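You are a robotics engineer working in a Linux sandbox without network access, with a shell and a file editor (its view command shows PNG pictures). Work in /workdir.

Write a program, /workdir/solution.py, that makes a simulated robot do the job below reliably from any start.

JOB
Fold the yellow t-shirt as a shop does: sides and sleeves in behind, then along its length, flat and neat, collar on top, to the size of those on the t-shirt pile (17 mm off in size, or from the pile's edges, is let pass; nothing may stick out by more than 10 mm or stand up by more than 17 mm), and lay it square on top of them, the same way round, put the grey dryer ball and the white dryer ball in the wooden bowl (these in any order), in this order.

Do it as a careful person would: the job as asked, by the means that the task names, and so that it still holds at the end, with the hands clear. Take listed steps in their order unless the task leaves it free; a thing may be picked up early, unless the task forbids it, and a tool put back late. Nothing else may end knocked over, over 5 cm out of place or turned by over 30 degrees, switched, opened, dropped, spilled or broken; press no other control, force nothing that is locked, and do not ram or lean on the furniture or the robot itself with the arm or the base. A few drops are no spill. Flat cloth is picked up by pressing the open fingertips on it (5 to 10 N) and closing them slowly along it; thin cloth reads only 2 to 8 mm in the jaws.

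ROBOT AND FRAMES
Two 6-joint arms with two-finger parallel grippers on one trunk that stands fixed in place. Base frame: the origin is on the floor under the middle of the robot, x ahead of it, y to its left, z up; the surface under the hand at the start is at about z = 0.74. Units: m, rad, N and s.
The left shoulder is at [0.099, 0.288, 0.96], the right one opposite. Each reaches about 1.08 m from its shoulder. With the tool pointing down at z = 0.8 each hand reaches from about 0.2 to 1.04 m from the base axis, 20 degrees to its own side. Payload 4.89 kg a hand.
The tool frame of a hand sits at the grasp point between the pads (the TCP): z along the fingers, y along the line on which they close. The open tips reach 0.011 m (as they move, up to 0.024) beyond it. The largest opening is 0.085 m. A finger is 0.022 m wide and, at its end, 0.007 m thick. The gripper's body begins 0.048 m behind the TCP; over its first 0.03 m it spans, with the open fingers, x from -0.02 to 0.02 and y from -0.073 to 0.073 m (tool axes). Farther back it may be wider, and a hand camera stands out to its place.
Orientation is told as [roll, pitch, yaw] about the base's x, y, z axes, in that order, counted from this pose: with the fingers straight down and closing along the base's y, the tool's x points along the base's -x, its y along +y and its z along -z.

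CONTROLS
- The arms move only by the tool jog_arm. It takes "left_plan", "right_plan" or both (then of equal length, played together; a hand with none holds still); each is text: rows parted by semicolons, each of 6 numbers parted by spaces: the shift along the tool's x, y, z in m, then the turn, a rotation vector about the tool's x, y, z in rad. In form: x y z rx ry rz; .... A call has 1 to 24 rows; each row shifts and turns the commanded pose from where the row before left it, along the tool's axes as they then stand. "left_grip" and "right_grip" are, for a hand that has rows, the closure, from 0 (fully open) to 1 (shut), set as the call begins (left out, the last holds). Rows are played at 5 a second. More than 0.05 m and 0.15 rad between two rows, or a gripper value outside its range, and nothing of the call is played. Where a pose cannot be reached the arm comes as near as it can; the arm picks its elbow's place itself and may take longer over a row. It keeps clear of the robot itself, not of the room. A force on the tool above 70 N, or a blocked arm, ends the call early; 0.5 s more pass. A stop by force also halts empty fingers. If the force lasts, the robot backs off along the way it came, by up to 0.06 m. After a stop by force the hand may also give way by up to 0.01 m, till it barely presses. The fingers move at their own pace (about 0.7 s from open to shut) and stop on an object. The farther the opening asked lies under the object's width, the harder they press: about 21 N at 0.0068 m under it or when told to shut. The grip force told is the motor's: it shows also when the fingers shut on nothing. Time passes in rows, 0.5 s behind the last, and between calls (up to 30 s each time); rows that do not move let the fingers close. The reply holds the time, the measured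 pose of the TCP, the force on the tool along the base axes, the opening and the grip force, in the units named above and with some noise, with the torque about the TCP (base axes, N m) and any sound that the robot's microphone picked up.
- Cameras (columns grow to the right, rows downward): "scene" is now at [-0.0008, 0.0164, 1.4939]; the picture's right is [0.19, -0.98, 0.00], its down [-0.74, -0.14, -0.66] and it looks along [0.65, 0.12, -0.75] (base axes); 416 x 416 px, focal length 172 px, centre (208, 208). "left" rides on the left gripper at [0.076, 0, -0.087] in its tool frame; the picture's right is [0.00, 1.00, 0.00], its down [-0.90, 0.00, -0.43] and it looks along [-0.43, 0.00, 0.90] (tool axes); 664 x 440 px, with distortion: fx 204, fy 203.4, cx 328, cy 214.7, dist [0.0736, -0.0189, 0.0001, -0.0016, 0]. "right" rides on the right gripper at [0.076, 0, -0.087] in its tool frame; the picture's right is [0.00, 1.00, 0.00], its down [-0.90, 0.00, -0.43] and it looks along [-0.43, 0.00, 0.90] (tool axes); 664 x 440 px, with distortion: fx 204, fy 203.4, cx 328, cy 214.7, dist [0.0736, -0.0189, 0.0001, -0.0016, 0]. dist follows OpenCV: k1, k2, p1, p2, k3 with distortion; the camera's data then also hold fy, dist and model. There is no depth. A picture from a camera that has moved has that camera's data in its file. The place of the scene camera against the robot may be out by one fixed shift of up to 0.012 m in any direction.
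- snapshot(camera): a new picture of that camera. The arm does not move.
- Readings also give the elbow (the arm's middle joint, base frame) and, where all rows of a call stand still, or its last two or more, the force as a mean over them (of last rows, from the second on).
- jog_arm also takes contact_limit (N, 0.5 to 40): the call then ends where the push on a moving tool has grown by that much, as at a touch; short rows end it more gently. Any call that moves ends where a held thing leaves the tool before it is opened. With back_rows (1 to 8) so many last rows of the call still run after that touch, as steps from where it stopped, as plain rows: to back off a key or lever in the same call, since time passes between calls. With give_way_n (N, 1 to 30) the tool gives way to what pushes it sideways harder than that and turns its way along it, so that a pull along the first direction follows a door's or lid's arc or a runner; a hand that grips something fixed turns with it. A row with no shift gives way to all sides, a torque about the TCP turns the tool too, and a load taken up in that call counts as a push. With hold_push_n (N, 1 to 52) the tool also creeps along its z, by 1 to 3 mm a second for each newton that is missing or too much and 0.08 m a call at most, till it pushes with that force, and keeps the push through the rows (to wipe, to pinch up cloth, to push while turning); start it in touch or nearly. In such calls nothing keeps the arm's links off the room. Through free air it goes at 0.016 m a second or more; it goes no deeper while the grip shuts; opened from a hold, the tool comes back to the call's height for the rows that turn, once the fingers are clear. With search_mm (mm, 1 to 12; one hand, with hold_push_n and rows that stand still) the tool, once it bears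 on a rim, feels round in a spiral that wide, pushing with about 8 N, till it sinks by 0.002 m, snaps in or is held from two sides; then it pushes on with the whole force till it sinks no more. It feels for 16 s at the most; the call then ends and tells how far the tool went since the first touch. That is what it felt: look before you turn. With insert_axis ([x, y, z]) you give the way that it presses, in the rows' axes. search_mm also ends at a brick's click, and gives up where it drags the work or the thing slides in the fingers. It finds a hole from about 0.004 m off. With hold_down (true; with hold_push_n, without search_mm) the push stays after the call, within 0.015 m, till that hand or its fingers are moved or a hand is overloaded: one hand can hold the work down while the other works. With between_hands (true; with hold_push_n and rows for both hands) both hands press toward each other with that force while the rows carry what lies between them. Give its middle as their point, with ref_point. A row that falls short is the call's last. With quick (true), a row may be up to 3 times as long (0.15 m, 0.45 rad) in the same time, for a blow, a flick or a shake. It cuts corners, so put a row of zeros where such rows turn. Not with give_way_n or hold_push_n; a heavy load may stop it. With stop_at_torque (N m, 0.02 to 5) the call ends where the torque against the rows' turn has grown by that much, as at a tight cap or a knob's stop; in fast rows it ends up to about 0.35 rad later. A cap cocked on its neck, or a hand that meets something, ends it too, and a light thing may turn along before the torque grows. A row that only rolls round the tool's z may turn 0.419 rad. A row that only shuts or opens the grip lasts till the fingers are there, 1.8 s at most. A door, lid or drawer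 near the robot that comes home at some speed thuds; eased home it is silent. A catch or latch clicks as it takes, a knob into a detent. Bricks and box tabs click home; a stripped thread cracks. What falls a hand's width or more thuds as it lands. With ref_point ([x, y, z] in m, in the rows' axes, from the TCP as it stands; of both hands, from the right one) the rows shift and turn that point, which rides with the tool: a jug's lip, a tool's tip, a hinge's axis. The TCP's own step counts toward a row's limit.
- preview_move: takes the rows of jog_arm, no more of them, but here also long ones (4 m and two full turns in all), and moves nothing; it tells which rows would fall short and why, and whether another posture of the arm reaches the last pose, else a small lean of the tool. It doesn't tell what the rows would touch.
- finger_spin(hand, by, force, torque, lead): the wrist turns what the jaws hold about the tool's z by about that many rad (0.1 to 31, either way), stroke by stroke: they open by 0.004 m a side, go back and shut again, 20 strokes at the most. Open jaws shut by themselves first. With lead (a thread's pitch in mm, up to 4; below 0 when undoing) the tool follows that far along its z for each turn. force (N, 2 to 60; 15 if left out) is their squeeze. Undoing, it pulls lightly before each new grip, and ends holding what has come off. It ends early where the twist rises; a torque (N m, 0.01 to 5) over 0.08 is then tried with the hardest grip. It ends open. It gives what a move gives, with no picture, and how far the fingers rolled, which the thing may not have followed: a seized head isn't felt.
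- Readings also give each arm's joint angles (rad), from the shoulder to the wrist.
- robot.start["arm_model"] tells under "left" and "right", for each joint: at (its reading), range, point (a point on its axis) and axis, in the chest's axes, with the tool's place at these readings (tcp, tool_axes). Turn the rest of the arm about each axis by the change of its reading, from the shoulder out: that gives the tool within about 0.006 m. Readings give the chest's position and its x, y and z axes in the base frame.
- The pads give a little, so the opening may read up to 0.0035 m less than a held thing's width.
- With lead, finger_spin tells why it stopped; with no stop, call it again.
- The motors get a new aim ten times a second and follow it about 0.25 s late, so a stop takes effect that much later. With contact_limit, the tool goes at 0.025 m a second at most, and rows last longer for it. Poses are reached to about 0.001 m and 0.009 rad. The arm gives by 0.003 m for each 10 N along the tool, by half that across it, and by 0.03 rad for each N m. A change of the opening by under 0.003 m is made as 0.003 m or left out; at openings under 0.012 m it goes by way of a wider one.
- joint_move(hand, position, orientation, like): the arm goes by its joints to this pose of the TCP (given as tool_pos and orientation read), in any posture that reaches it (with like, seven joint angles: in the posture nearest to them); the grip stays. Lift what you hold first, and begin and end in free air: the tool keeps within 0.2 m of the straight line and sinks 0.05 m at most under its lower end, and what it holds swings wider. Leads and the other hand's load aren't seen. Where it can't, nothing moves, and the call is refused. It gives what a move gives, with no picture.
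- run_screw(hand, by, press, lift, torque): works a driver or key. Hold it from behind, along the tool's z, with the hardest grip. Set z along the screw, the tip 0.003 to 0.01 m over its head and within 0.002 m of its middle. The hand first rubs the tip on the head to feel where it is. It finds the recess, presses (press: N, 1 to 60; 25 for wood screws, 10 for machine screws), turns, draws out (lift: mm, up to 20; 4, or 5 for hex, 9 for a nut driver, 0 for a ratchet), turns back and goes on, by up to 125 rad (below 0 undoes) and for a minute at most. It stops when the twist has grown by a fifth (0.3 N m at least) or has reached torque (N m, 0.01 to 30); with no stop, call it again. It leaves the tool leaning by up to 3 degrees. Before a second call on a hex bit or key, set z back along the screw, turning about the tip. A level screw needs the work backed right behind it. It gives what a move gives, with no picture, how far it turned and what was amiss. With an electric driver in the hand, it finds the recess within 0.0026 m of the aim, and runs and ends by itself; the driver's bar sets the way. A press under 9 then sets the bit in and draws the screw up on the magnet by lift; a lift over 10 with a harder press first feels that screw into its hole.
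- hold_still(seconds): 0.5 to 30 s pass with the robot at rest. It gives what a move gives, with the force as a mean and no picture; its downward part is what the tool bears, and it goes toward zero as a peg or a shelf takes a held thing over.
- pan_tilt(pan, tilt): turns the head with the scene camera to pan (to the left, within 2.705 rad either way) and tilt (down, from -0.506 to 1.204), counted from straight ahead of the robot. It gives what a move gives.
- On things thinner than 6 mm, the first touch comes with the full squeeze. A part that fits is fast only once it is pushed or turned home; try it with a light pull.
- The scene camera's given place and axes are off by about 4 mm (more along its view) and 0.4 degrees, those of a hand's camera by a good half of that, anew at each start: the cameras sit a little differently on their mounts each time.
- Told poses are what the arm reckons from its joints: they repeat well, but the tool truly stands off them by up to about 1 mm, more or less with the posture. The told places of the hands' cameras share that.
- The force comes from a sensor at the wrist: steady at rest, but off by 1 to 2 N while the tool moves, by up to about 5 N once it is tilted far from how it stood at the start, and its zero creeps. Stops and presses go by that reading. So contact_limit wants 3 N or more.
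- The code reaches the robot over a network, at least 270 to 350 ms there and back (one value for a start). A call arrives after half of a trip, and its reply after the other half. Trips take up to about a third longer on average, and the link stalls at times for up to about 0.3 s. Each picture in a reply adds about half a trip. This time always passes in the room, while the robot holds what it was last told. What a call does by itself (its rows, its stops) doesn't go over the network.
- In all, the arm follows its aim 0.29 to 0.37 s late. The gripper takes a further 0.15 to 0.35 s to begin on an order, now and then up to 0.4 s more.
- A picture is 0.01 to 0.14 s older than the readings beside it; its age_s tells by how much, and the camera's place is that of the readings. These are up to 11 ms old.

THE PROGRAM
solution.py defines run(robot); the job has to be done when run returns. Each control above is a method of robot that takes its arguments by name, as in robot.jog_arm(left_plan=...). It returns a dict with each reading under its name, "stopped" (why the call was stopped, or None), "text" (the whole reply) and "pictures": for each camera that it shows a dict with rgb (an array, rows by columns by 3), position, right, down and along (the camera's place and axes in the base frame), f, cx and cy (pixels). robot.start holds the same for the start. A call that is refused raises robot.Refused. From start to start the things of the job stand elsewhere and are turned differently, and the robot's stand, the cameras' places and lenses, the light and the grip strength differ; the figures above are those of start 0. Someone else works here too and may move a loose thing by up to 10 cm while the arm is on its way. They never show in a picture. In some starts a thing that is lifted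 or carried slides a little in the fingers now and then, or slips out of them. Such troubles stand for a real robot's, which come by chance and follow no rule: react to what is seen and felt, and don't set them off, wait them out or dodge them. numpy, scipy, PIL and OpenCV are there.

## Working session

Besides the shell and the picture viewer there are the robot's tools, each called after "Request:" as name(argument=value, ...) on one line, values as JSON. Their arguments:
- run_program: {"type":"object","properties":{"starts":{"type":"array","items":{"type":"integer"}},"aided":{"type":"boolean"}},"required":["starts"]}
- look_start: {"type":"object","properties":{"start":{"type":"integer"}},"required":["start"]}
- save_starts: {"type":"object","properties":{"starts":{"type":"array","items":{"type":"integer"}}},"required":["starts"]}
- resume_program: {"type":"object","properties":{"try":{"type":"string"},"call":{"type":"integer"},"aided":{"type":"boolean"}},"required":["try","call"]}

Start 0 reads:
time_s: 0.0
left_tool_pos: [0.5434, 0.4211, 1.1]
left_orientation: [0.002, 0.0, 0.0]
left_wrist_force: [0.0, 0.0, 0.0]
left_torque: [0.0, 0.0, 0.0]
left_grip_width: 0.0851
left_finger_force: 0.0
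left_joint angles: [-0.283, -0.059, 0.0, 1.738, 1.679, 1.573, -0.283]
left_elbow: [0.038, 0.4063, 1.3841]
right_tool_pos: [0.552, -0.0944, 1.0419]
right_orientation: [0.0, 0.002, 0.0]
right_wrist_force: [0.0, 0.0, 0.0]
right_torque: [0.0, 0.0, 0.0]
right_grip_width: 0.0851
right_finger_force: 0.0
right_joint angles: [0.356, 0.222, 0.0, 1.581, 1.803, 1.569, 0.356]
right_elbow: [0.1451, -0.381, 1.375]
chest position: [0.0001, 0.0, 0.96]
chest axes: [[1.0, -0.0002, 0.0], [0.0002, 1.0, 0.0], [0.0, 0.0, 1.0]]
head pan, tilt: [0.19, 0.852]
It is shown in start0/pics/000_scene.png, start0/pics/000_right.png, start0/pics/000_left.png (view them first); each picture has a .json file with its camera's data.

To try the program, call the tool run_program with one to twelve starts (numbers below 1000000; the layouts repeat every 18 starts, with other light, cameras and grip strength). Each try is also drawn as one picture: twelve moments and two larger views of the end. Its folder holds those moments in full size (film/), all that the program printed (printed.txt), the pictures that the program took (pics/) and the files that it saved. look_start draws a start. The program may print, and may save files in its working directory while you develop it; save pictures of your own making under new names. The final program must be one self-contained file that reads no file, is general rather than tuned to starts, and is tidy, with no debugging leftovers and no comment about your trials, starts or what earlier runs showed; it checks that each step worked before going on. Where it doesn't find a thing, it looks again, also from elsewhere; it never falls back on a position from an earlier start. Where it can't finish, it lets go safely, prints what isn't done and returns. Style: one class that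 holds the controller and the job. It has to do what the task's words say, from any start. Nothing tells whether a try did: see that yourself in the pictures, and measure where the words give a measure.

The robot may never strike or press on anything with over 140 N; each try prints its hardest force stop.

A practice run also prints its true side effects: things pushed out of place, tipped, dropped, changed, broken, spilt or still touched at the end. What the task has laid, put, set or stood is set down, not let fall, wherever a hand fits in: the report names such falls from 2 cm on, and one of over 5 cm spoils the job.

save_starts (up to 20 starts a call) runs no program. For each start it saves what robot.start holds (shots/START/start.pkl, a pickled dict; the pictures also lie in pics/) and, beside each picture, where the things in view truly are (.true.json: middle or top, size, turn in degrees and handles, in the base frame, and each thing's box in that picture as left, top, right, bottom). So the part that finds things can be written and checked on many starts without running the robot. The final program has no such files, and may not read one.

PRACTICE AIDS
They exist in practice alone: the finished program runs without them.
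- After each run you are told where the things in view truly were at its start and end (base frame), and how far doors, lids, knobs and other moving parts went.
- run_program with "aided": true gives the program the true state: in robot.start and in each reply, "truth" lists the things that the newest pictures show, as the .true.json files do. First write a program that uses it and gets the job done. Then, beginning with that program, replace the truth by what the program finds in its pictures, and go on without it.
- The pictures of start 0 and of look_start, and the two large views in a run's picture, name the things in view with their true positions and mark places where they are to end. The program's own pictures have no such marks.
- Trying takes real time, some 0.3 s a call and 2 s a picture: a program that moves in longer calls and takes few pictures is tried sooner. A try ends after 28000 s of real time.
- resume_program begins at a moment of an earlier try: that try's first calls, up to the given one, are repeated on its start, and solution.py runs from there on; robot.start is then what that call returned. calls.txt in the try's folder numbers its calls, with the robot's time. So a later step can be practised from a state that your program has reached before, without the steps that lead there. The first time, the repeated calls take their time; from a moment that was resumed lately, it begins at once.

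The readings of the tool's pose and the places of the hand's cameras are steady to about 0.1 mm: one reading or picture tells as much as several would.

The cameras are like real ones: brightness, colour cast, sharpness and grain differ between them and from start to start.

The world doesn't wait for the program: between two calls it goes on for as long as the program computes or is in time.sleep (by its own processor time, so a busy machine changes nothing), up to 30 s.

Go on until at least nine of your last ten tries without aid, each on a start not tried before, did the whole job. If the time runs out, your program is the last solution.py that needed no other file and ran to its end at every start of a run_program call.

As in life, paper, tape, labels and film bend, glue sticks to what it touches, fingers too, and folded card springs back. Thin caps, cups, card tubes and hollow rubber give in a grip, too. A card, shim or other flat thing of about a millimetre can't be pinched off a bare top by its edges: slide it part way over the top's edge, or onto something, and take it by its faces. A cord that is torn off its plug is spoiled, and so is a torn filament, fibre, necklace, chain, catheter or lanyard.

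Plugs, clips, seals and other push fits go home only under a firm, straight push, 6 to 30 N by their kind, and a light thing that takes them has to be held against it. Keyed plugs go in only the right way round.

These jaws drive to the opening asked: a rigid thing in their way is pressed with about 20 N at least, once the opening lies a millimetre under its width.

```bash
cd /workdir; ls -laR . | head -50; cat start0/pics/*.json; nproc; free -g; python3 -c "import numpy, scipy, cv2, PIL; print(numpy.__version__, scipy.__version__, cv2.__version__, PIL.__version__)"; python3 --version
```

```text
.:
total 16
drwxr-xr-x  4 agent agent 4096 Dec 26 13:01 .
drwxr-xr-x 22 root  root  4096 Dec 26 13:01 ..
drwxr-xr-x  2 agent agent 4096 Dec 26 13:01 pics
drwxr-xr-x  3 agent agent 4096 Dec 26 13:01 start0

./pics:
total 8
drwxr-xr-x 2 agent agent 4096 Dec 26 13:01 .
drwxr-xr-x 4 agent agent 4096 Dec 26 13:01 ..

./start0:
total 12
drwxr-xr-x 3 agent agent 4096 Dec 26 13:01 .
drwxr-xr-x 4 agent agent 4096 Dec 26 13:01 ..
drwxr-xr-x 2 agent agent 4096 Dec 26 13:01 pics

./start0/pics:
total 956
drwxr-xr-x 2 agent agent   4096 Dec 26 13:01 .
drwxr-xr-x 3 agent agent   4096 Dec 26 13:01 ..
-rw-r--r-- 1 agent agent    273 Jan  1  1970 000_left.json
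-rw-r--r-- 1 agent agent 315279 Jan  1  1970 000_left.png
-rw-r--r-- 1 agent agent    275 Jan  1  1970 000_right.json
-rw-r--r-- 1 agent agent 393926 Jan  1  1970 000_right.png
-rw-r--r-- 1 agent agent    196 Jan  1  1970 000_scene.json
-rw-r--r-- 1 agent agent 242293 Jan  1  1970 000_scene.png
{"position": [0.4673, 0.4212, 1.1872], "right": [0.0008, 1.0, 0.0002], "down": [0.903, -0.0009, 0.4297], "along": [0.4297, -0.0002, -0.903], "f": 204.0, "cx": 328.0, "cy": 214.7, "fy": 203.4, "dist": [0.0736, -0.0189, 0.0001, -0.0016, 0], "model": "radial", "age_s": 0.026}{"position": [0.477, -0.0947, 1.128], "right": [0.0024, 1.0, -0.0007], "down": [0.9039, -0.0018, 0.4278], "along": [0.4278, -0.0016, -0.9039], "f": 204.0, "cx": 328.0, "cy": 214.7, "fy": 203.4, "dist": [0.0736, -0.0189, 0.0001, -0.0016, 0], "model": "radial", "age_s": 0.017}{"position": [-0.0008, 0.0164, 1.4939], "right": [0.1888, -0.982, 0.0], "down": [-0.7386, -0.142, -0.659], "along": [0.6472, 0.1245, -0.7521], "f": 172.1, "cx": 208.0, "cy": 208.0, "age_s": 0.021}2
               total        used        free      shared  buff/cache   available
Mem:               3           0           3           0           0           3
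Swap:              0           0           0
2.3.5 1.16.1 4.12.0 12.3.0
Python 3.13.15
```

View /workdir/start0/pics/000_scene.png

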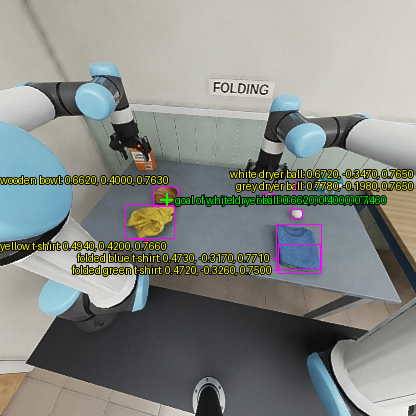

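View /workdir/start0/pics/000_right.png

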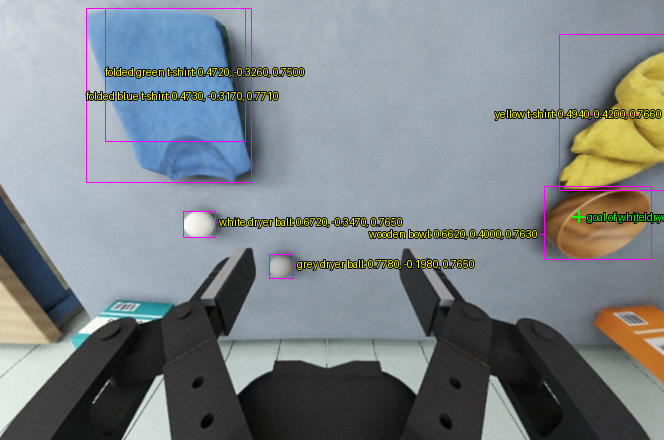

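View /workdir/start0/pics/000_left.png

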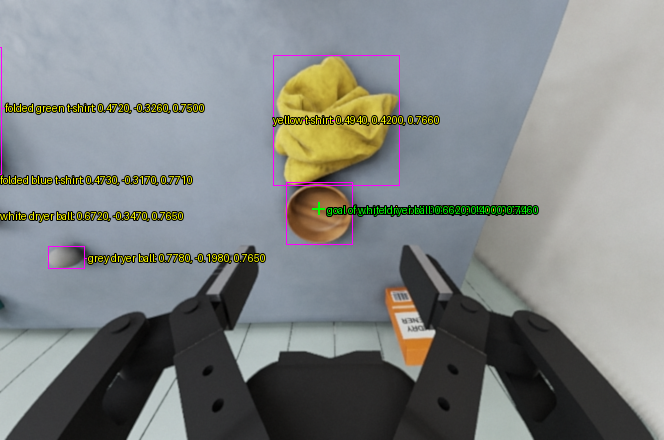

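Request:
save_starts(starts=[0,1,2,3,4,5,6,7,8,9,10,11,12,13,14,15,16,17])

```text
shots/0: start.pkl, pics/000_scene.true.json, pics/000_right.true.json, pics/000_left.true.json
shots/1: start.pkl, pics/000_scene.true.json, pics/000_right.true.json, pics/000_left.true.json
shots/2: start.pkl, pics/000_scene.true.json, pics/000_right.true.json, pics/000_left.true.json
shots/3: start.pkl, pics/000_scene.true.json, pics/000_right.true.json, pics/000_left.true.json
shots/4: start.pkl, pics/000_scene.true.json, pics/000_right.true.json, pics/000_left.true.json
shots/5: start.pkl, pics/000_scene.true.json, pics/000_right.true.json, pics/000_left.true.json
shots/6: start.pkl, pics/000_scene.true.json, pics/000_right.true.json, pics/000_left.true.json
shots/7: start.pkl, pics/000_scene.true.json, pics/000_right.true.json, pics/000_left.true.json
shots/8: start.pkl, pics/000_scene.true.json, pics/000_right.true.json, pics/000_left.true.json
shots/9: start.pkl, pics/000_scene.true.json, pics/000_right.true.json, pics/000_left.true.json
shots/10: start.pkl, pics/000_scene.true.json, pics/000_right.true.json, pics/000_left.true.json
shots/11: start.pkl, pics/000_scene.true.json, pics/000_right.true.json, pics/000_left.true.json
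shots/12: start.pkl, pics/000_scene.true.json, pics/000_right.true.json, pics/000_left.true.json
shots/13: start.pkl, pics/000_scene.true.json, pics/000_right.true.json, pics/000_left.true.json
shots/14: start.pkl, pics/000_scene.true.json, pics/000_right.true.json, pics/000_left.true.json
shots/15: start.pkl, pics/000_scene.true.json, pics/000_right.true.json, pics/000_left.true.json
shots/16: start.pkl, pics/000_scene.true.json, pics/000_right.true.json, pics/000_left.true.json
shots/17: start.pkl, pics/000_scene.true.json, pics/000_right.true.json, pics/000_left.true.json
```

Request:
look_start(start=1)

```text
time_s: 0.0
left_tool_pos: [0.4462, 0.445, 1.016]
left_orientation: [-0.002, 0.0, 0.0]
left_wrist_force: [0.0, 0.0, 0.0]
left_torque: [0.0, 0.0, 0.0]
left_grip_width: 0.0851
left_finger_force: 0.1
left_joint angles: [-0.419, -0.267, 0.0, 2.128, 1.859, 1.569, -0.419]
left_elbow: [-0.0399, 0.3681, 1.37]
right_tool_pos: [0.5541, -0.0799, 1.0482]
right_orientation: [0.0, 0.0, 0.0]
right_wrist_force: [0.0, 0.0, 0.0]
right_torque: [0.0, 0.0, 0.0]
right_grip_width: 0.0851
right_finger_force: 0.1
right_joint angles: [0.377, 0.241, 0.0, 1.541, 1.782, 1.571, 0.377]
right_elbow: [0.1521, -0.3759, 1.3729]
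chest position: [-0.0, 0.0, 0.9598]
chest axes: [[1.0, -0.0002, 0.0], [0.0002, 1.0, 0.0], [0.0, 0.0, 1.0]]
head pan, tilt: [0.246, 0.859]
pictures: runs/002_start1/pics/000_scene.png, runs/002_start1/pics/000_right.png, runs/002_start1/pics/000_left.png
```

```bash
cd /workdir; cat shots/0/pics/000_scene.true.json; echo; python3 -c "
import pickle
d=pickle.load(open('shots/0/start.pkl','rb'))
for k,v in d.items():
    if k=='pictures':
        for c,p in v.items(): print(c,{a:(b if a!='rgb' else b.shape) for a,b in p.items()})
    else: print(k,repr(v))
"
mkdir -p v
python3 -c "
from PIL import Image
for part in range(2):
    W=Image.new('RGB',(416*3,416*3))
    for i in range(9):
        W.paste(Image.open(f'shots/{i+9*part}/pics/000_scene.png'),(416*(i%3),416*(i//3)))
    W.save(f'v/scenes{part}.png')
"
```

```text
{"time_s": 0.0, "things": [{"name": "yellow t-shirt", "centre": [0.494, 0.42, 0.766], "corners": [[0.603, 0.341, 0.747], [0.515, 0.532, 0.748], [0.379, 0.442, 0.745], [0.441, 0.334, 0.771]], "top_z": 0.813, "own_corners": [[0.513, 0.415, 0.741], [0.472, 0.468, 0.741], [0.446, 0.502, 0.745], [0.568, 0.355, 0.741]], "lies_open": 0.24, "neck": [0.48, 0.534, 0.741], "box": [125, 205, 174, 238]}, {"name": "grey dryer ball", "centre": [0.778, -0.198, 0.765], "size": [0.052, 0.049, 0.049], "yaw": -91.0, "tilt": 0, "foot_top_z": [0.74, 0.789], "box": [263, 192, 273, 201]}, {"name": "bowl", "top": [0.662, 0.4, 0.746], "size": [0.086, 0.086], "yaw": -110.0}, {"name": "white dryer ball", "centre": [0.672, -0.347, 0.765], "size": [0.052, 0.049, 0.049], "yaw": -103.0, "tilt": 0, "foot_top_z": [0.74, 0.789], "box": [291, 209, 302, 218]}, {"name": "folded blue t-shirt", "centre": [0.473, -0.317, 0.771], "size": [0.189, 0.229, 0.021], "yaw": -90.0, "tilt": 0, "foot_top_z":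 [0.761, 0.782], "box": [276, 224, 321, 269]}, {"name": "wooden bowl", "centre": [0.662, 0.4, 0.763], "size": [0.144, 0.14, 0.046], "yaw": -110.0, "tilt": 0, "foot_top_z": [0.74, 0.786], "box": [153, 186, 178, 206]}, {"name": "folded green t-shirt", "centre": [0.472, -0.326, 0.75], "size": [0.189, 0.229, 0.021], "yaw": -93.0, "tilt": 0, "foot_top_z": [0.738, 0.762], "box": [278, 244, 320, 273]}]}
stopped None
text 'time_s: 0.0\nleft_tool_pos: [0.5434, 0.4211, 1.1]\nleft_orientation: [0.002, 0.0, 0.0]\nleft_wrist_force: [0.0, 0.0, 0.0]\nleft_torque: [0.0, 0.0, 0.0]\nleft_grip_width: 0.0851\nleft_finger_force: 0.0\nleft_joint angles: [-0.283, -0.059, 0.0, 1.738, 1.679, 1.573, -0.283]\nleft_elbow: [0.038, 0.4063, 1.3841]\nright_tool_pos: [0.552, -0.0944, 1.0419]\nright_orientation: [0.0, 0.002, 0.0]\nright_wrist_force: [0.0, 0.0, 0.0]\nright_torque: [0.0, 0.0, 0.0]\nright_grip_width: 0.0851\nright_finger_force: 0.0\nright_joint angles: [0.356, 0.222, 0.0, 1.581, 1.803, 1.569, 0.356]\nright_elbow: [0.1451, -0.381, 1.375]\nchest position: [0.0001, 0.0, 0.96]\nchest axes: [[1.0, -0.0002, 0.0], [0.0002, 1.0, 0.0], [0.0, 0.0, 1.0]]\nhead pan, tilt: [0.19, 0.852]'
time_s 0.0
left_tool_pos [0.5434, 0.4211, 1.1]
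left_orientation [0.002, 0.0, 0.0]
left_wrist_force [0.0, 0.0, 0.0]
left_torque [0.0, 0.0, 0.0]
left_grip_width 0.0851
left_finger_force 0.0
left_joint angles [-0.283, -0.059, 0.0, 1.738, 1.679, 1.573, -0.283]
left_elbow [0.038, 0.4063, 1.3841]
right_tool_pos [0.552, -0.0944, 1.0419]
right_orientation [0.0, 0.002, 0.0]
right_wrist_force [0.0, 0.0, 0.0]
right_torque [0.0, 0.0, 0.0]
right_grip_width 0.0851
right_finger_force 0.0
right_joint angles [0.356, 0.222, 0.0, 1.581, 1.803, 1.569, 0.356]
right_elbow [0.1451, -0.381, 1.375]
chest position [0.0001, 0.0, 0.96]
chest axes [[1.0, -0.0002, 0.0], [0.0002, 1.0, 0.0], [0.0, 0.0, 1.0]]
head pan, tilt [0.19, 0.852]
scene {'position': array([-8.0000e-04,  1.6400e-02,  1.4939e+00]), 'right': array([ 0.1888, -0.982 ,  0.    ]), 'down': array([-0.7386, -0.142 , -0.659 ]), 'along': array([ 0.6472,  0.1245, -0.7521]), 'f': 172.1, 'cx': 208.0, 'cy': 208.0, 'age_s': 0.021, 'rgb': (416, 416, 3)}
right {'position': array([ 0.477 , -0.0947,  1.128 ]), 'right': array([ 2.4e-03,  1.0e+00, -7.0e-04]), 'down': array([ 0.9039, -0.0018,  0.4278]), 'along': array([ 0.4278, -0.0016, -0.9039]), 'f': 204.0, 'cx': 328.0, 'cy': 214.7, 'fy': 203.4, 'dist': array([ 0.0736, -0.0189,  0.0001, -0.0016,  0.    ]), 'model': 'radial', 'age_s': 0.017, 'rgb': (440, 664, 3)}
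left {'position': array([0.4673, 0.4212, 1.1872]), 'right': array([8.e-04, 1.e+00, 2.e-04]), 'down': array([ 9.030e-01, -9.000e-04,  4.297e-01]), 'along': array([ 4.297e-01, -2.000e-04, -9.030e-01]), 'f': 204.0, 'cx': 328.0, 'cy': 214.7, 'fy': 203.4, 'dist': array([ 0.0736, -0.0189,  0.0001, -0.0016,  0.    ]), 'model': 'radial', 'age_s': 0.026, 'rgb': (440, 664, 3)}
arm_model {'left': {'at': [-0.28274, -0.05969, 0.0, 1.7387, 1.6797, 1.57219, -0.28222], 'range': [[-2.96706, 2.96706], [-1.65806, 1.95477], [0.0, 0.0], [0.03491, 2.86234], [-1.15192, 4.76475], [-2.96706, 2.96706], [-3.05433, 3.05433]], 'point': [[0.06, 0.42, 0.0], [0.0985, 0.2875, 0.0], [0.0985, 0.2875, 0.0], [0.0376, 0.4062, 0.4242], [0.4118, 0.5149, 0.3819], [0.4473, 0.393, 0.3819], [0.5433, 0.4211, 0.282]], 'axis': [[0.0, 0.0, -1.0], [-0.2791, 0.9603, 0.0], [0.0, 0.0, 0.0], [-0.2791, 0.9603, 0.0], [0.2791, -0.9603, 0.0], [0.9603, 0.2791, 0.0007], [-0.0003, -0.0015, 1.0]], 'slides': [False, False, False, False, False, False, False], 'tcp': [0.5434, 0.4213, 0.14], 'tool_axes': [[-1.0, -0.0006, -0.0003], [-0.0006, 1.0, 0.0015], [0.0003, 0.0015, -1.0]]}, 'right': {'at': [0.35517, 0.22183, 0.0, 1.58214, 1.80258, 1.56957, 0.35587], 'range': [[-2.96706, 2.96706], [-1.65806, 1.95477], [0.0, 0.0], [0.03491, 2.86234], [-1.15192, 4.76475], [-2.96706, 2.96706], [-3.05433, 3.05433]], 'point': [[0.06, -0.42, 0.0], [0.012, -0.2906, 0.0], [0.012, -0.2906, 0.0], [0.1452, -0.3809, 0.4146], [0.5028, -0.2483, 0.324], [0.4586, -0.1292, 0.324], [0.5522, -0.0943, 0.2239]], 'axis': [[0.0, 0.0, 1.0], [-0.3478, 0.9376, 0.0], [0.0, 0.0, 0.0], [-0.3478, 0.9376, 0.0], [0.3478, -0.9376, 0.0], [-0.9376, -0.3478, 0.0013], [-0.0016, 0.0007, -1.0]], 'slides': [False, False, False, False, False, False, False], 'tcp': [0.552, -0.0942, 0.0819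], 'tool_axes': [[-1.0, 0.0006, 0.0016], [0.0006, 1.0, 0.0007], [-0.0016, 0.0007, -1.0]]}}
```

View /workdir/v/scenes0.png

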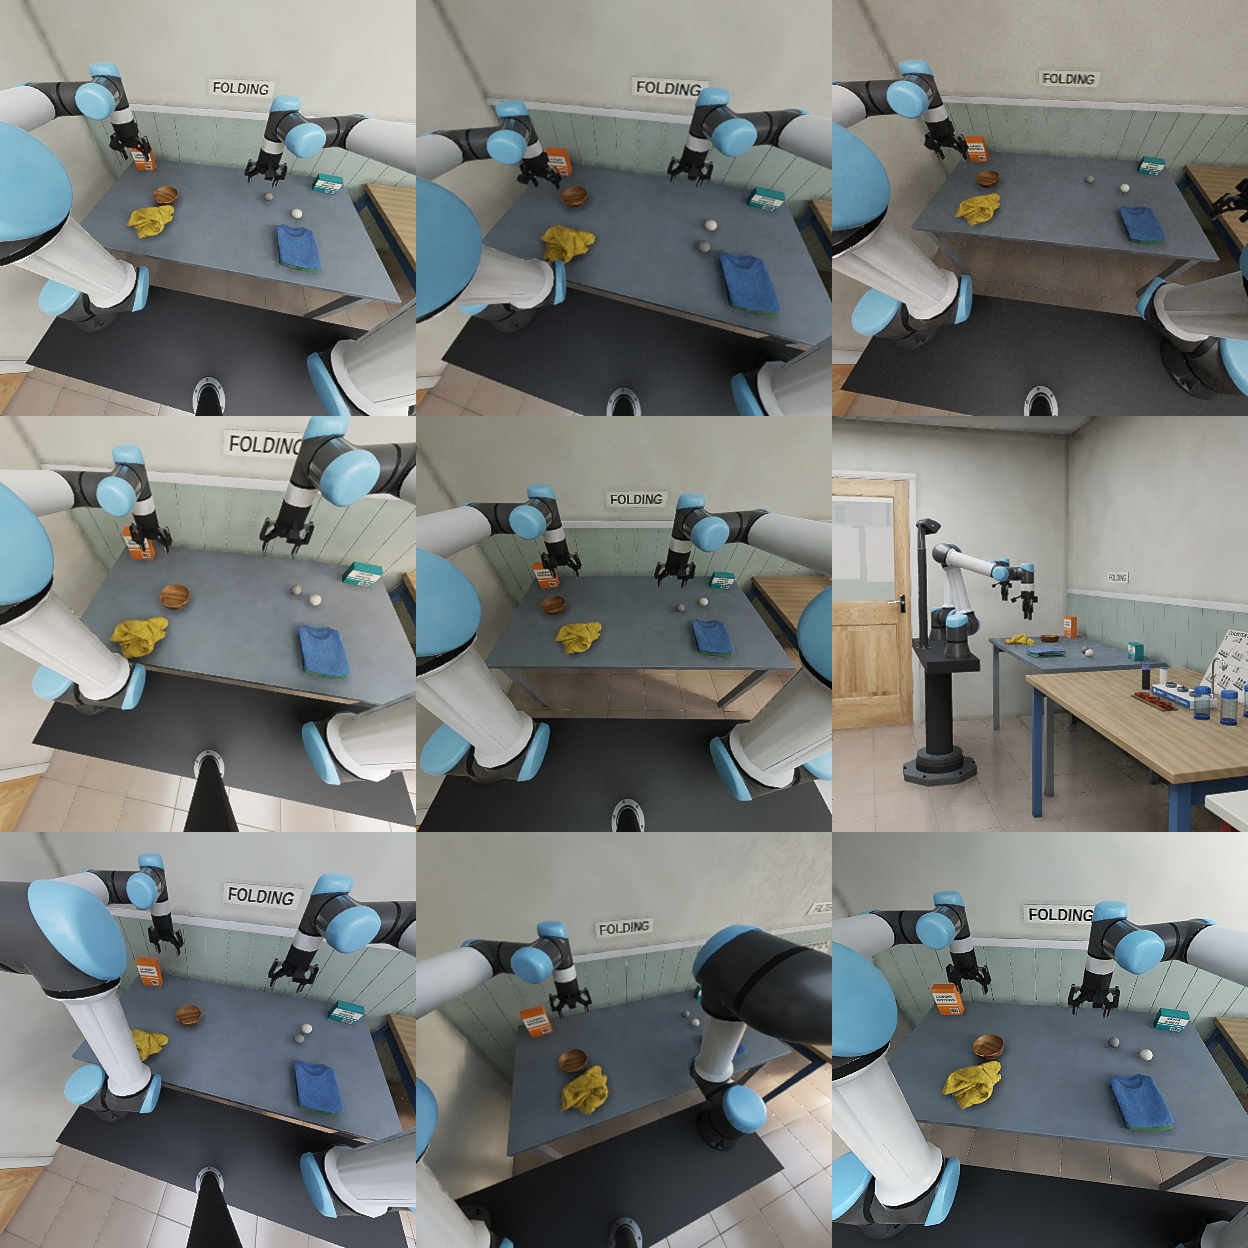

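View /workdir/v/scenes1.png

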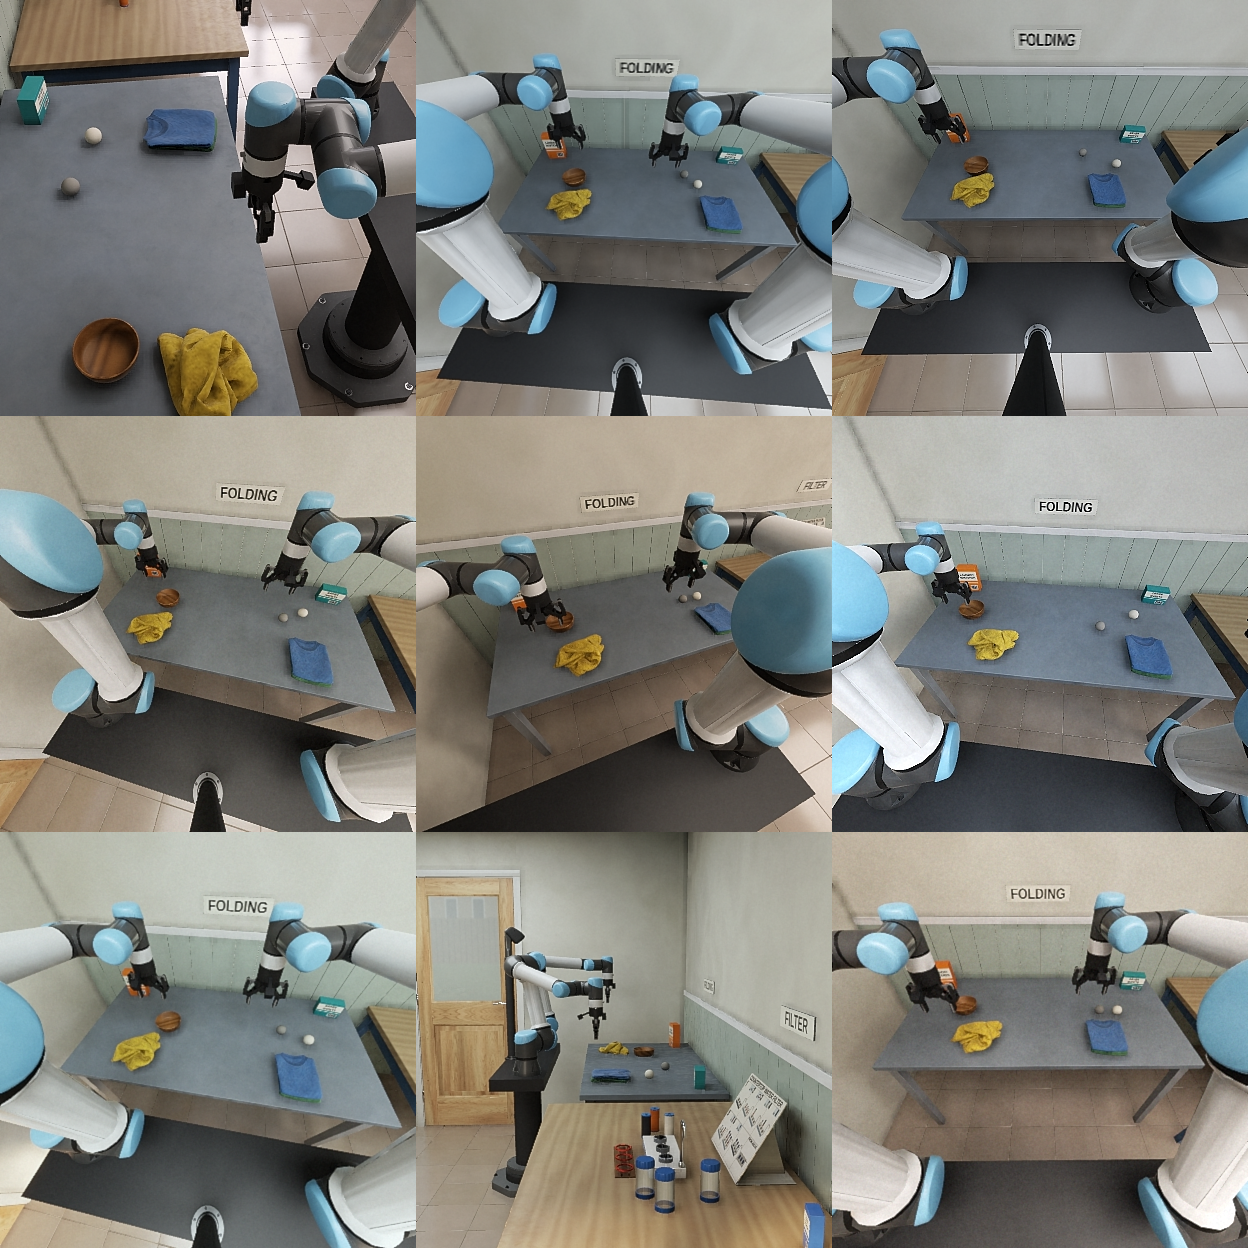

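```bash
cd /workdir; python3 -c "
import json,pickle,numpy as np
for i in range(18):
    d=pickle.load(open(f'shots/{i}/start.pkl','rb'))
    T={}
    for c in ['scene','left','right']:
        for t in json.load(open(f'shots/{i}/pics/000_{c}.true.json'))['things']: T[t['name']]=t
    print(i,'L',d['left_tool_pos'],d['left_orientation'],'R',d['right_tool_pos'],d['right_orientation'],d['left_grip_width'],d.get('head pan, tilt'))
    print('   ',{c:(p['rgb'].shape,round(p['f']),p.get('dist')) for c,p in d['pictures'].items()})
    for n,t in sorted(T.items()):
        if n=='bowl': continue
        print('    ',n,t.get('centre'),t.get('size'),t.get('yaw'),t.get('foot_top_z'),t.get('lies_open'),t.get('top_z'))
"
python3 -c "
from PIL import Image
for c in ['left','right']:
    W=Image.new('RGB',(498*3,330*6))
    for i in range(18):
        W.paste(Image.open(f'shots/{i}/pics/000_{c}.png').resize((498,330)),(498*(i%3),330*(i//3)))
    W.save(f'v/{c}s.png')
"
```

```text
0 L [0.5434, 0.4211, 1.1] [0.002, 0.0, 0.0] R [0.552, -0.0944, 1.0419] [0.0, 0.002, 0.0] 0.0851 [0.19, 0.852]
    {'scene': ((416, 416, 3), 172, None), 'right': ((440, 664, 3), 204, array([ 0.0736, -0.0189,  0.0001, -0.0016,  0.    ])), 'left': ((440, 664, 3), 204, array([ 0.0736, -0.0189,  0.0001, -0.0016,  0.    ]))}
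     folded blue t-shirt [0.473, -0.317, 0.771] [0.189, 0.229, 0.021] -90.0 [0.761, 0.782] None None
     folded green t-shirt [0.472, -0.326, 0.75] [0.189, 0.229, 0.021] -93.0 [0.738, 0.762] None None
     grey dryer ball [0.778, -0.198, 0.765] [0.052, 0.049, 0.049] -91.0 [0.74, 0.789] None None
     white dryer ball [0.672, -0.347, 0.765] [0.052, 0.049, 0.049] -103.0 [0.74, 0.789] None None
     wooden bowl [0.662, 0.4, 0.763] [0.144, 0.14, 0.046] -110.0 [0.74, 0.786] None None
     yellow t-shirt [0.494, 0.42, 0.766] None None None 0.24 0.813
1 L [0.4462, 0.445, 1.016] [-0.002, 0.0, 0.0] R [0.5541, -0.0799, 1.0482] [0.0, 0.0, 0.0] 0.0851 [0.246, 0.859]
    {'scene': ((416, 416, 3), 180, None), 'right': ((440, 664, 3), 204, array([ 0.0736, -0.0189,  0.0001, -0.0016,  0.    ])), 'left': ((440, 664, 3), 204, array([ 0.0736, -0.0189,  0.0001, -0.0016,  0.    ]))}
     grey dryer ball [0.479, -0.232, 0.765] [0.052, 0.049, 0.049] -78.0 [0.74, 0.789] None None
     white dryer ball [0.608, -0.27, 0.765] [0.052, 0.049, 0.049] -88.0 [0.74, 0.789] None None
     wooden bowl [0.628, 0.461, 0.763] [0.144, 0.14, 0.046] -64.0 [0.74, 0.786] None None
     yellow t-shirt [0.354, 0.384, 0.766] None None None 0.23 0.813
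2 L [0.5729, 0.4333, 1.1004] [0.0, 0.0, 0.0] R [0.4335, -0.5566, 1.0384] [0.0, 0.0, 0.0] 0.0852 [0.124, 0.852]
    {'scene': ((416, 416, 3), 177, None), 'right': ((440, 664, 3), 204, array([ 0.0736, -0.0189,  0.0001, -0.0016,  0.    ])), 'left': ((440, 664, 3), 204, array([ 0.0736, -0.0189,  0.0001, -0.0016,  0.    ]))}
     folded blue t-shirt [0.606, -0.427, 0.771] [0.189, 0.229, 0.021] -84.0 [0.761, 0.782] None None
     folded green t-shirt [0.608, -0.432, 0.75] [0.189, 0.229, 0.021] -87.0 [0.738, 0.762] None None
     grey dryer ball [0.925, -0.195, 0.765] [0.052, 0.049, 0.049] -117.0 [0.74, 0.789] None None
     white dryer ball [0.864, -0.4, 0.765] [0.052, 0.049, 0.049] -64.0 [0.74, 0.789] None None
     wooden bowl [0.843, 0.452, 0.763] [0.144, 0.14, 0.046] -94.0 [0.74, 0.786] None None
     yellow t-shirt [0.611, 0.424, 0.766] None None None 0.24 0.813
3 L [0.5686, 0.3227, 1.0141] [0.0, 0.0, -0.002] R [0.5455, -0.1281, 1.086] [0.002, 0.0, -0.002] 0.0852 [0.162, 1.026]
    {'scene': ((416, 416, 3), 184, None), 'right': ((440, 664, 3), 204, array([ 0.0736, -0.0189,  0.0001, -0.0016,  0.    ])), 'left': ((440, 664, 3), 204, array([ 0.0736, -0.0189,  0.0001, -0.0016,  0.    ]))}
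     folded blue t-shirt [0.379, -0.399, 0.771] [0.189, 0.229, 0.021] -88.0 [0.761, 0.782] None None
     grey dryer ball [0.693, -0.32, 0.765] [0.052, 0.049, 0.049] -119.0 [0.74, 0.789] None None
     laundry whitener box [0.84, 0.55, 0.825] [0.12, 0.055, 0.17] -84.0 [0.74, 0.91] None None
     white dryer ball [0.641, -0.406, 0.765] [0.052, 0.049, 0.049] -117.0 [0.74, 0.789] None None
     wooden bowl [0.542, 0.274, 0.763] [0.144, 0.14, 0.046] -89.0 [0.74, 0.786] None None
     yellow t-shirt [0.321, 0.374, 0.766] None None None 0.24 0.813
4 L [0.6345, 0.2606, 1.0895] [0.0, -0.002, 0.0] R [0.5868, -0.1768, 1.0751] [0.0, 0.0, 0.0] 0.0851 [0.012, 0.845]
    {'scene': ((416, 416, 3), 175, None), 'right': ((440, 664, 3), 204, array([ 0.0736, -0.0189,  0.0001, -0.0016,  0.    ])), 'left': ((440, 664, 3), 204, array([ 0.0736, -0.0189,  0.0001, -0.0016,  0.    ]))}
     folded blue t-shirt [0.574, -0.441, 0.771] [0.189, 0.229, 0.021] -94.0 [0.761, 0.782] None None
     folded green t-shirt [0.572, -0.454, 0.75] [0.189, 0.229, 0.021] -97.0 [0.738, 0.762] None None
     grey dryer ball [0.782, -0.323, 0.765] [0.052, 0.049, 0.049] -82.0 [0.74, 0.789] None None
     white dryer ball [0.837, -0.48, 0.765] [0.052, 0.049, 0.049] -106.0 [0.74, 0.789] None None
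     wooden bowl [0.796, 0.45, 0.763] [0.144, 0.14, 0.046] -63.0 [0.74, 0.786] None None
     yellow t-shirt [0.574, 0.255, 0.766] None None None 0.24 0.813
5 L [0.547, 0.5217, 1.0667] [0.0, 0.0, -0.002] R [0.4385, -0.5117, 1.0153] [0.0, 0.002, 0.0] 0.0853 None
    {'scene': ((416, 416, 3), 572, None), 'right': ((440, 664, 3), 204, array([ 0.0736, -0.0189,  0.0001, -0.0016,  0.    ])), 'left': ((440, 664, 3), 204, array([ 0.0736, -0.0189,  0.0001, -0.0016,  0.    ]))}
     grey dryer ball [0.928, -0.128, 0.765] [0.052, 0.049, 0.049] -108.0 [0.74, 0.789] None None
     white dryer ball [0.901, -0.276, 0.765] [0.052, 0.049, 0.049] -103.0 [0.74, 0.789] None None
     yellow t-shirt [0.651, 0.487, 0.766] None None None 0.24 0.813
6 L [0.668, 0.3959, 1.0861] [0.0, 0.0, 0.0] R [0.5484, -0.1154, 1.0911] [0.003, -0.002, 0.0] 0.0851 [0.26, 0.969]
    {'scene': ((416, 416, 3), 169, None), 'right': ((440, 664, 3), 204, array([ 0.0736, -0.0189,  0.0001, -0.0016,  0.    ])), 'left': ((440, 664, 3), 204, array([ 0.0736, -0.0189,  0.0001, -0.0016,  0.    ]))}
     folded blue t-shirt [0.358, -0.367, 0.771] [0.189, 0.229, 0.021] -86.0 [0.761, 0.782] None None
     grey dryer ball [0.597, -0.302, 0.765] [0.052, 0.049, 0.049] -68.0 [0.74, 0.789] None None
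     laundry whitener box [0.84, 0.65, 0.825] [0.12, 0.055, 0.17] -84.0 [0.74, 0.91] None None
     white dryer ball [0.677, -0.347, 0.765] [0.052, 0.049, 0.049] -107.0 [0.74, 0.789] None None
     wooden bowl [0.592, 0.304, 0.763] [0.144, 0.14, 0.046] -59.0 [0.74, 0.786] None None
     yellow t-shirt [0.354, 0.476, 0.766] None None None 0.24 0.813
7 L [0.56, -0.0202, 1.0815] [0.0, 0.0, 0.0] R [0.1668, -0.8028, 1.0972] [0.0, 0.0, 0.0] 0.0852 [-0.347, 0.831]
    {'scene': ((416, 416, 3), 171, None), 'right': ((440, 664, 3), 204, array([ 0.0736, -0.0189,  0.0001, -0.0016,  0.    ])), 'left': ((440, 664, 3), 204, array([ 0.0736, -0.0189,  0.0001, -0.0016,  0.    ]))}
     folded blue t-shirt [0.419, -0.775, 0.771] [0.189, 0.229, 0.021] -78.0 [0.761, 0.782] None None
     folded green t-shirt [0.421, -0.777, 0.75] [0.189, 0.229, 0.021] -80.0 [0.738, 0.762] None None
     grey dryer ball [0.721, -0.731, 0.765] [0.052, 0.049, 0.049] -97.0 [0.74, 0.789] None None
     white dryer ball [0.624, -0.74, 0.765] [0.052, 0.049, 0.049] -127.0 [0.74, 0.789] None None
     wooden bowl [0.577, 0.045, 0.763] [0.144, 0.14, 0.046] -90.0 [0.74, 0.786] None None
     yellow t-shirt [0.409, 0.011, 0.766] None None None 0.24 0.813
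8 L [0.6481, 0.3444, 1.0827] [-0.002, 0.002, 0.002] R [0.5554, -0.0746, 1.0854] [0.002, -0.002, -0.004] 0.0853 [0.113, 0.782]
    {'scene': ((416, 416, 3), 212, None), 'right': ((440, 664, 3), 204, array([ 0.0736, -0.0189,  0.0001, -0.0016,  0.    ])), 'left': ((440, 664, 3), 204, array([ 0.0736, -0.0189,  0.0001, -0.0016,  0.    ]))}
     folded blue t-shirt [0.464, -0.299, 0.771] [0.189, 0.229, 0.021] -80.0 [0.761, 0.782] None None
     folded green t-shirt [0.467, -0.301, 0.75] [0.189, 0.229, 0.021] -83.0 [0.738, 0.762] None None
     grey dryer ball [0.763, -0.246, 0.765] [0.052, 0.049, 0.049] -108.0 [0.74, 0.789] None None
     white dryer ball [0.696, -0.382, 0.765] [0.052, 0.049, 0.049] -100.0 [0.74, 0.789] None None
     wooden bowl [0.662, 0.345, 0.763] [0.144, 0.14, 0.046] -111.0 [0.74, 0.786] None None
     yellow t-shirt [0.475, 0.352, 0.766] None None None 0.24 0.813
9 L [0.514, 0.2227, 1.0527] [0.001, 0.002, 0.0] R [0.4097, -0.5775, 1.0565] [0.0, 0.0, 0.002] 0.0853 None
    {'scene': ((416, 416, 3), 531, None), 'right': ((440, 664, 3), 204, array([ 0.0736, -0.0189,  0.0001, -0.0016,  0.    ])), 'left': ((440, 664, 3), 204, array([ 0.0736, -0.0189,  0.0001, -0.0016,  0.    ]))}
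     folded blue t-shirt [0.62, -0.427, 0.771] [0.189, 0.229, 0.021] -99.0 [0.761, 0.782] None None
     folded green t-shirt [0.617, -0.44, 0.75] [0.189, 0.229, 0.021] -102.0 [0.738, 0.762] None None
     grey dryer ball [0.948, -0.212, 0.765] [0.052, 0.049, 0.049] -87.0 [0.74, 0.789] None None
     white dryer ball [0.889, -0.429, 0.765] [0.052, 0.049, 0.049] -118.0 [0.74, 0.789] None None
     yellow t-shirt [0.639, 0.383, 0.766] None None None 0.24 0.813
10 L [0.6437, 0.2777, 1.075] [0.0, 0.0, 0.0] R [0.5807, -0.1299, 1.0438] [0.0, 0.0, 0.0] 0.0853 [0.051, 0.909]
    {'scene': ((416, 416, 3), 170, None), 'right': ((440, 664, 3), 204, array([ 0.0736, -0.0189,  0.0001, -0.0016,  0.    ])), 'left': ((440, 664, 3), 204, array([ 0.0736, -0.0189,  0.0001, -0.0016,  0.    ]))}
     folded blue t-shirt [0.563, -0.463, 0.771] [0.189, 0.229, 0.021] -92.0 [0.761, 0.782] None None
     grey dryer ball [0.855, -0.326, 0.765] [0.052, 0.049, 0.049] -70.0 [0.74, 0.789] None None
     white dryer ball [0.767, -0.392, 0.765] [0.052, 0.049, 0.049] -119.0 [0.74, 0.789] None None
     wooden bowl [0.784, 0.364, 0.763] [0.144, 0.14, 0.046] -64.0 [0.74, 0.786] None None
     yellow t-shirt [0.592, 0.344, 0.766] None None None 0.24 0.813
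11 L [0.5628, 0.3425, 1.0751] [0.0, 0.0, 0.0] R [0.3963, -0.5936, 1.0628] [0.0, 0.0, 0.0] 0.0852 [-0.01, 1.012]
    {'scene': ((416, 416, 3), 166, None), 'right': ((440, 664, 3), 204, array([ 0.0736, -0.0189,  0.0001, -0.0016,  0.    ])), 'left': ((440, 664, 3), 204, array([ 0.0736, -0.0189,  0.0001, -0.0016,  0.    ]))}
     folded blue t-shirt [0.576, -0.378, 0.771] [0.189, 0.229, 0.021] -90.0 [0.761, 0.782] None None
     folded green t-shirt [0.574, -0.387, 0.75] [0.189, 0.229, 0.021] -93.0 [0.738, 0.762] None None
     grey dryer ball [0.875, -0.294, 0.765] [0.052, 0.049, 0.049] -76.0 [0.74, 0.789] None None
     white dryer ball [0.771, -0.487, 0.765] [0.052, 0.049, 0.049] -63.0 [0.74, 0.789] None None
     wooden bowl [0.744, 0.371, 0.763] [0.144, 0.14, 0.046] -99.0 [0.74, 0.786] None None
     yellow t-shirt [0.578, 0.351, 0.766] None None None 0.24 0.813
12 L [0.6085, 0.4212, 1.0012] [0.0, 0.0, -0.002] R [0.5446, -0.1334, 1.0692] [0.0, 0.0, 0.0] 0.0852 [0.223, 0.909]
    {'scene': ((416, 416, 3), 166, None), 'right': ((440, 664, 3), 204, array([ 0.0736, -0.0189,  0.0001, -0.0016,  0.    ])), 'left': ((440, 664, 3), 204, array([ 0.0736, -0.0189,  0.0001, -0.0016,  0.    ]))}
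     folded blue t-shirt [0.456, -0.371, 0.771] [0.189, 0.229, 0.021] -90.0 [0.761, 0.782] None None
     folded green t-shirt [0.455, -0.38, 0.75] [0.189, 0.229, 0.021] -93.0 [0.738, 0.762] None None
     grey dryer ball [0.694, -0.265, 0.765] [0.052, 0.049, 0.049] -92.0 [0.74, 0.789] None None
     laundry whitener box [0.94, 0.65, 0.825] [0.12, 0.055, 0.17] -84.0 [0.74, 0.91] None None
     white dryer ball [0.758, -0.379, 0.765] [0.052, 0.049, 0.049] -70.0 [0.74, 0.789] None None
     wooden bowl [0.694, 0.431, 0.763] [0.144, 0.14, 0.046] -115.0 [0.74, 0.786] None None
     yellow t-shirt [0.477, 0.449, 0.766] None None None 0.24 0.813
13 L [0.5584, 0.0491, 1.0188] [0.0, 0.0, 0.0] R [0.5228, -0.4492, 1.0918] [0.0, 0.0, 0.002] 0.0852 [-0.347, 0.757]
    {'scene': ((416, 416, 3), 199, None), 'right': ((440, 664, 3), 204, array([ 0.0736, -0.0189,  0.0001, -0.0016,  0.    ])), 'left': ((440, 664, 3), 204, array([ 0.0736, -0.0189,  0.0001, -0.0016,  0.    ]))}
     grey dryer ball [0.812, -0.723, 0.765] [0.052, 0.049, 0.049] -58.0 [0.74, 0.789] None None
     white dryer ball [0.809, -0.824, 0.765] [0.052, 0.049, 0.049] -102.0 [0.74, 0.789] None None
     wooden bowl [0.851, 0.019, 0.763] [0.144, 0.14, 0.046] -88.0 [0.74, 0.786] None None
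     yellow t-shirt [0.61, -0.05, 0.766] None None None 0.24 0.813
14 L [0.6053, 0.4208, 1.0123] [0.0, 0.0, 0.0] R [0.4188, -0.5619, 1.1246] [0.0, 0.0, 0.0] 0.0852 [0.113, 0.775]
    {'scene': ((416, 416, 3), 194, None), 'right': ((440, 664, 3), 204, array([ 0.0736, -0.0189,  0.0001, -0.0016,  0.    ])), 'left': ((440, 664, 3), 204, array([ 0.0736, -0.0189,  0.0001, -0.0016,  0.    ]))}
     folded blue t-shirt [0.623, -0.435, 0.771] [0.189, 0.229, 0.021] -94.0 [0.761, 0.782] None None
     folded green t-shirt [0.621, -0.447, 0.75] [0.189, 0.229, 0.021] -96.0 [0.738, 0.762] None None
     grey dryer ball [0.788, -0.236, 0.765] [0.052, 0.049, 0.049] -67.0 [0.74, 0.789] None None
     white dryer ball [0.906, -0.439, 0.765] [0.052, 0.049, 0.049] -108.0 [0.74, 0.789] None None
     wooden bowl [0.839, 0.501, 0.763] [0.144, 0.14, 0.046] -117.0 [0.74, 0.786] None None
     yellow t-shirt [0.616, 0.309, 0.766] None None None 0.23 0.813
15 L [0.5374, 0.3282, 1.0575] [0.0, 0.0, 0.0] R [0.5525, -0.0931, 1.0672] [0.002, 0.0, -0.002] 0.0852 [0.169, 0.892]
    {'scene': ((416, 416, 3), 179, None), 'right': ((440, 664, 3), 204, array([ 0.0736, -0.0189,  0.0001, -0.0016,  0.    ])), 'left': ((440, 664, 3), 204, array([ 0.0736, -0.0189,  0.0001, -0.0016,  0.    ]))}
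     folded blue t-shirt [0.457, -0.317, 0.771] [0.189, 0.229, 0.021] -89.0 [0.761, 0.782] None None
     folded green t-shirt [0.456, -0.325, 0.75] [0.189, 0.229, 0.021] -92.0 [0.738, 0.762] None None
     grey dryer ball [0.725, -0.271, 0.765] [0.052, 0.049, 0.049] -83.0 [0.74, 0.789] None None
     white dryer ball [0.676, -0.406, 0.765] [0.052, 0.049, 0.049] -60.0 [0.74, 0.789] None None
     wooden bowl [0.678, 0.358, 0.763] [0.144, 0.14, 0.046] -57.0 [0.74, 0.786] None None
     yellow t-shirt [0.473, 0.453, 0.766] None None None 0.24 0.813
16 L [0.499, 0.434, 1.1058] [0.003, 0.0, -0.003] R [0.4352, -0.5192, 1.018] [0.0, 0.0, -0.002] 0.0852 None
    {'scene': ((416, 416, 3), 572, None), 'right': ((440, 664, 3), 204, array([ 0.0736, -0.0189,  0.0001, -0.0016,  0.    ])), 'left': ((440, 664, 3), 204, array([ 0.0736, -0.0189,  0.0001, -0.0016,  0.    ]))}
     folded blue t-shirt [0.516, -0.314, 0.771] [0.189, 0.229, 0.021] -90.0 [0.761, 0.782] None None
     folded green t-shirt [0.515, -0.324, 0.75] [0.189, 0.229, 0.021] -93.0 [0.738, 0.762] None None
     grey dryer ball [0.84, -0.097, 0.765] [0.052, 0.049, 0.049] -98.0 [0.74, 0.789] None None
     white dryer ball [0.728, -0.309, 0.765] [0.052, 0.049, 0.049] -83.0 [0.74, 0.789] None None
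     wooden bowl [0.742, 0.362, 0.763] [0.144, 0.14, 0.046] -67.0 [0.74, 0.786] None None
     yellow t-shirt [0.545, 0.489, 0.766] None None None 0.24 0.813
17 L [0.5555, 0.3317, 1.0621] [0.0, 0.0, 0.0] R [0.6482, -0.1909, 1.0644] [0.0, 0.0, 0.0] 0.0851 [-0.007, 0.819]
    {'scene': ((416, 416, 3), 206, None), 'right': ((440, 664, 3), 204, array([ 0.0736, -0.0189,  0.0001, -0.0016,  0.    ])), 'left': ((440, 664, 3), 204, array([ 0.0736, -0.0189,  0.0001, -0.0016,  0.    ]))}
     folded blue t-shirt [0.723, -0.332, 0.771] [0.189, 0.229, 0.021] -93.0 [0.761, 0.782] None None
     folded green t-shirt [0.721, -0.344, 0.75] [0.189, 0.229, 0.021] -96.0 [0.738, 0.762] None None
     grey dryer ball [0.923, -0.341, 0.765] [0.052, 0.049, 0.049] -56.0 [0.74, 0.789] None None
     white dryer ball [0.916, -0.441, 0.765] [0.052, 0.049, 0.049] -103.0 [0.74, 0.789] None None
     yellow t-shirt [0.735, 0.302, 0.766] None None None 0.24 0.813
```

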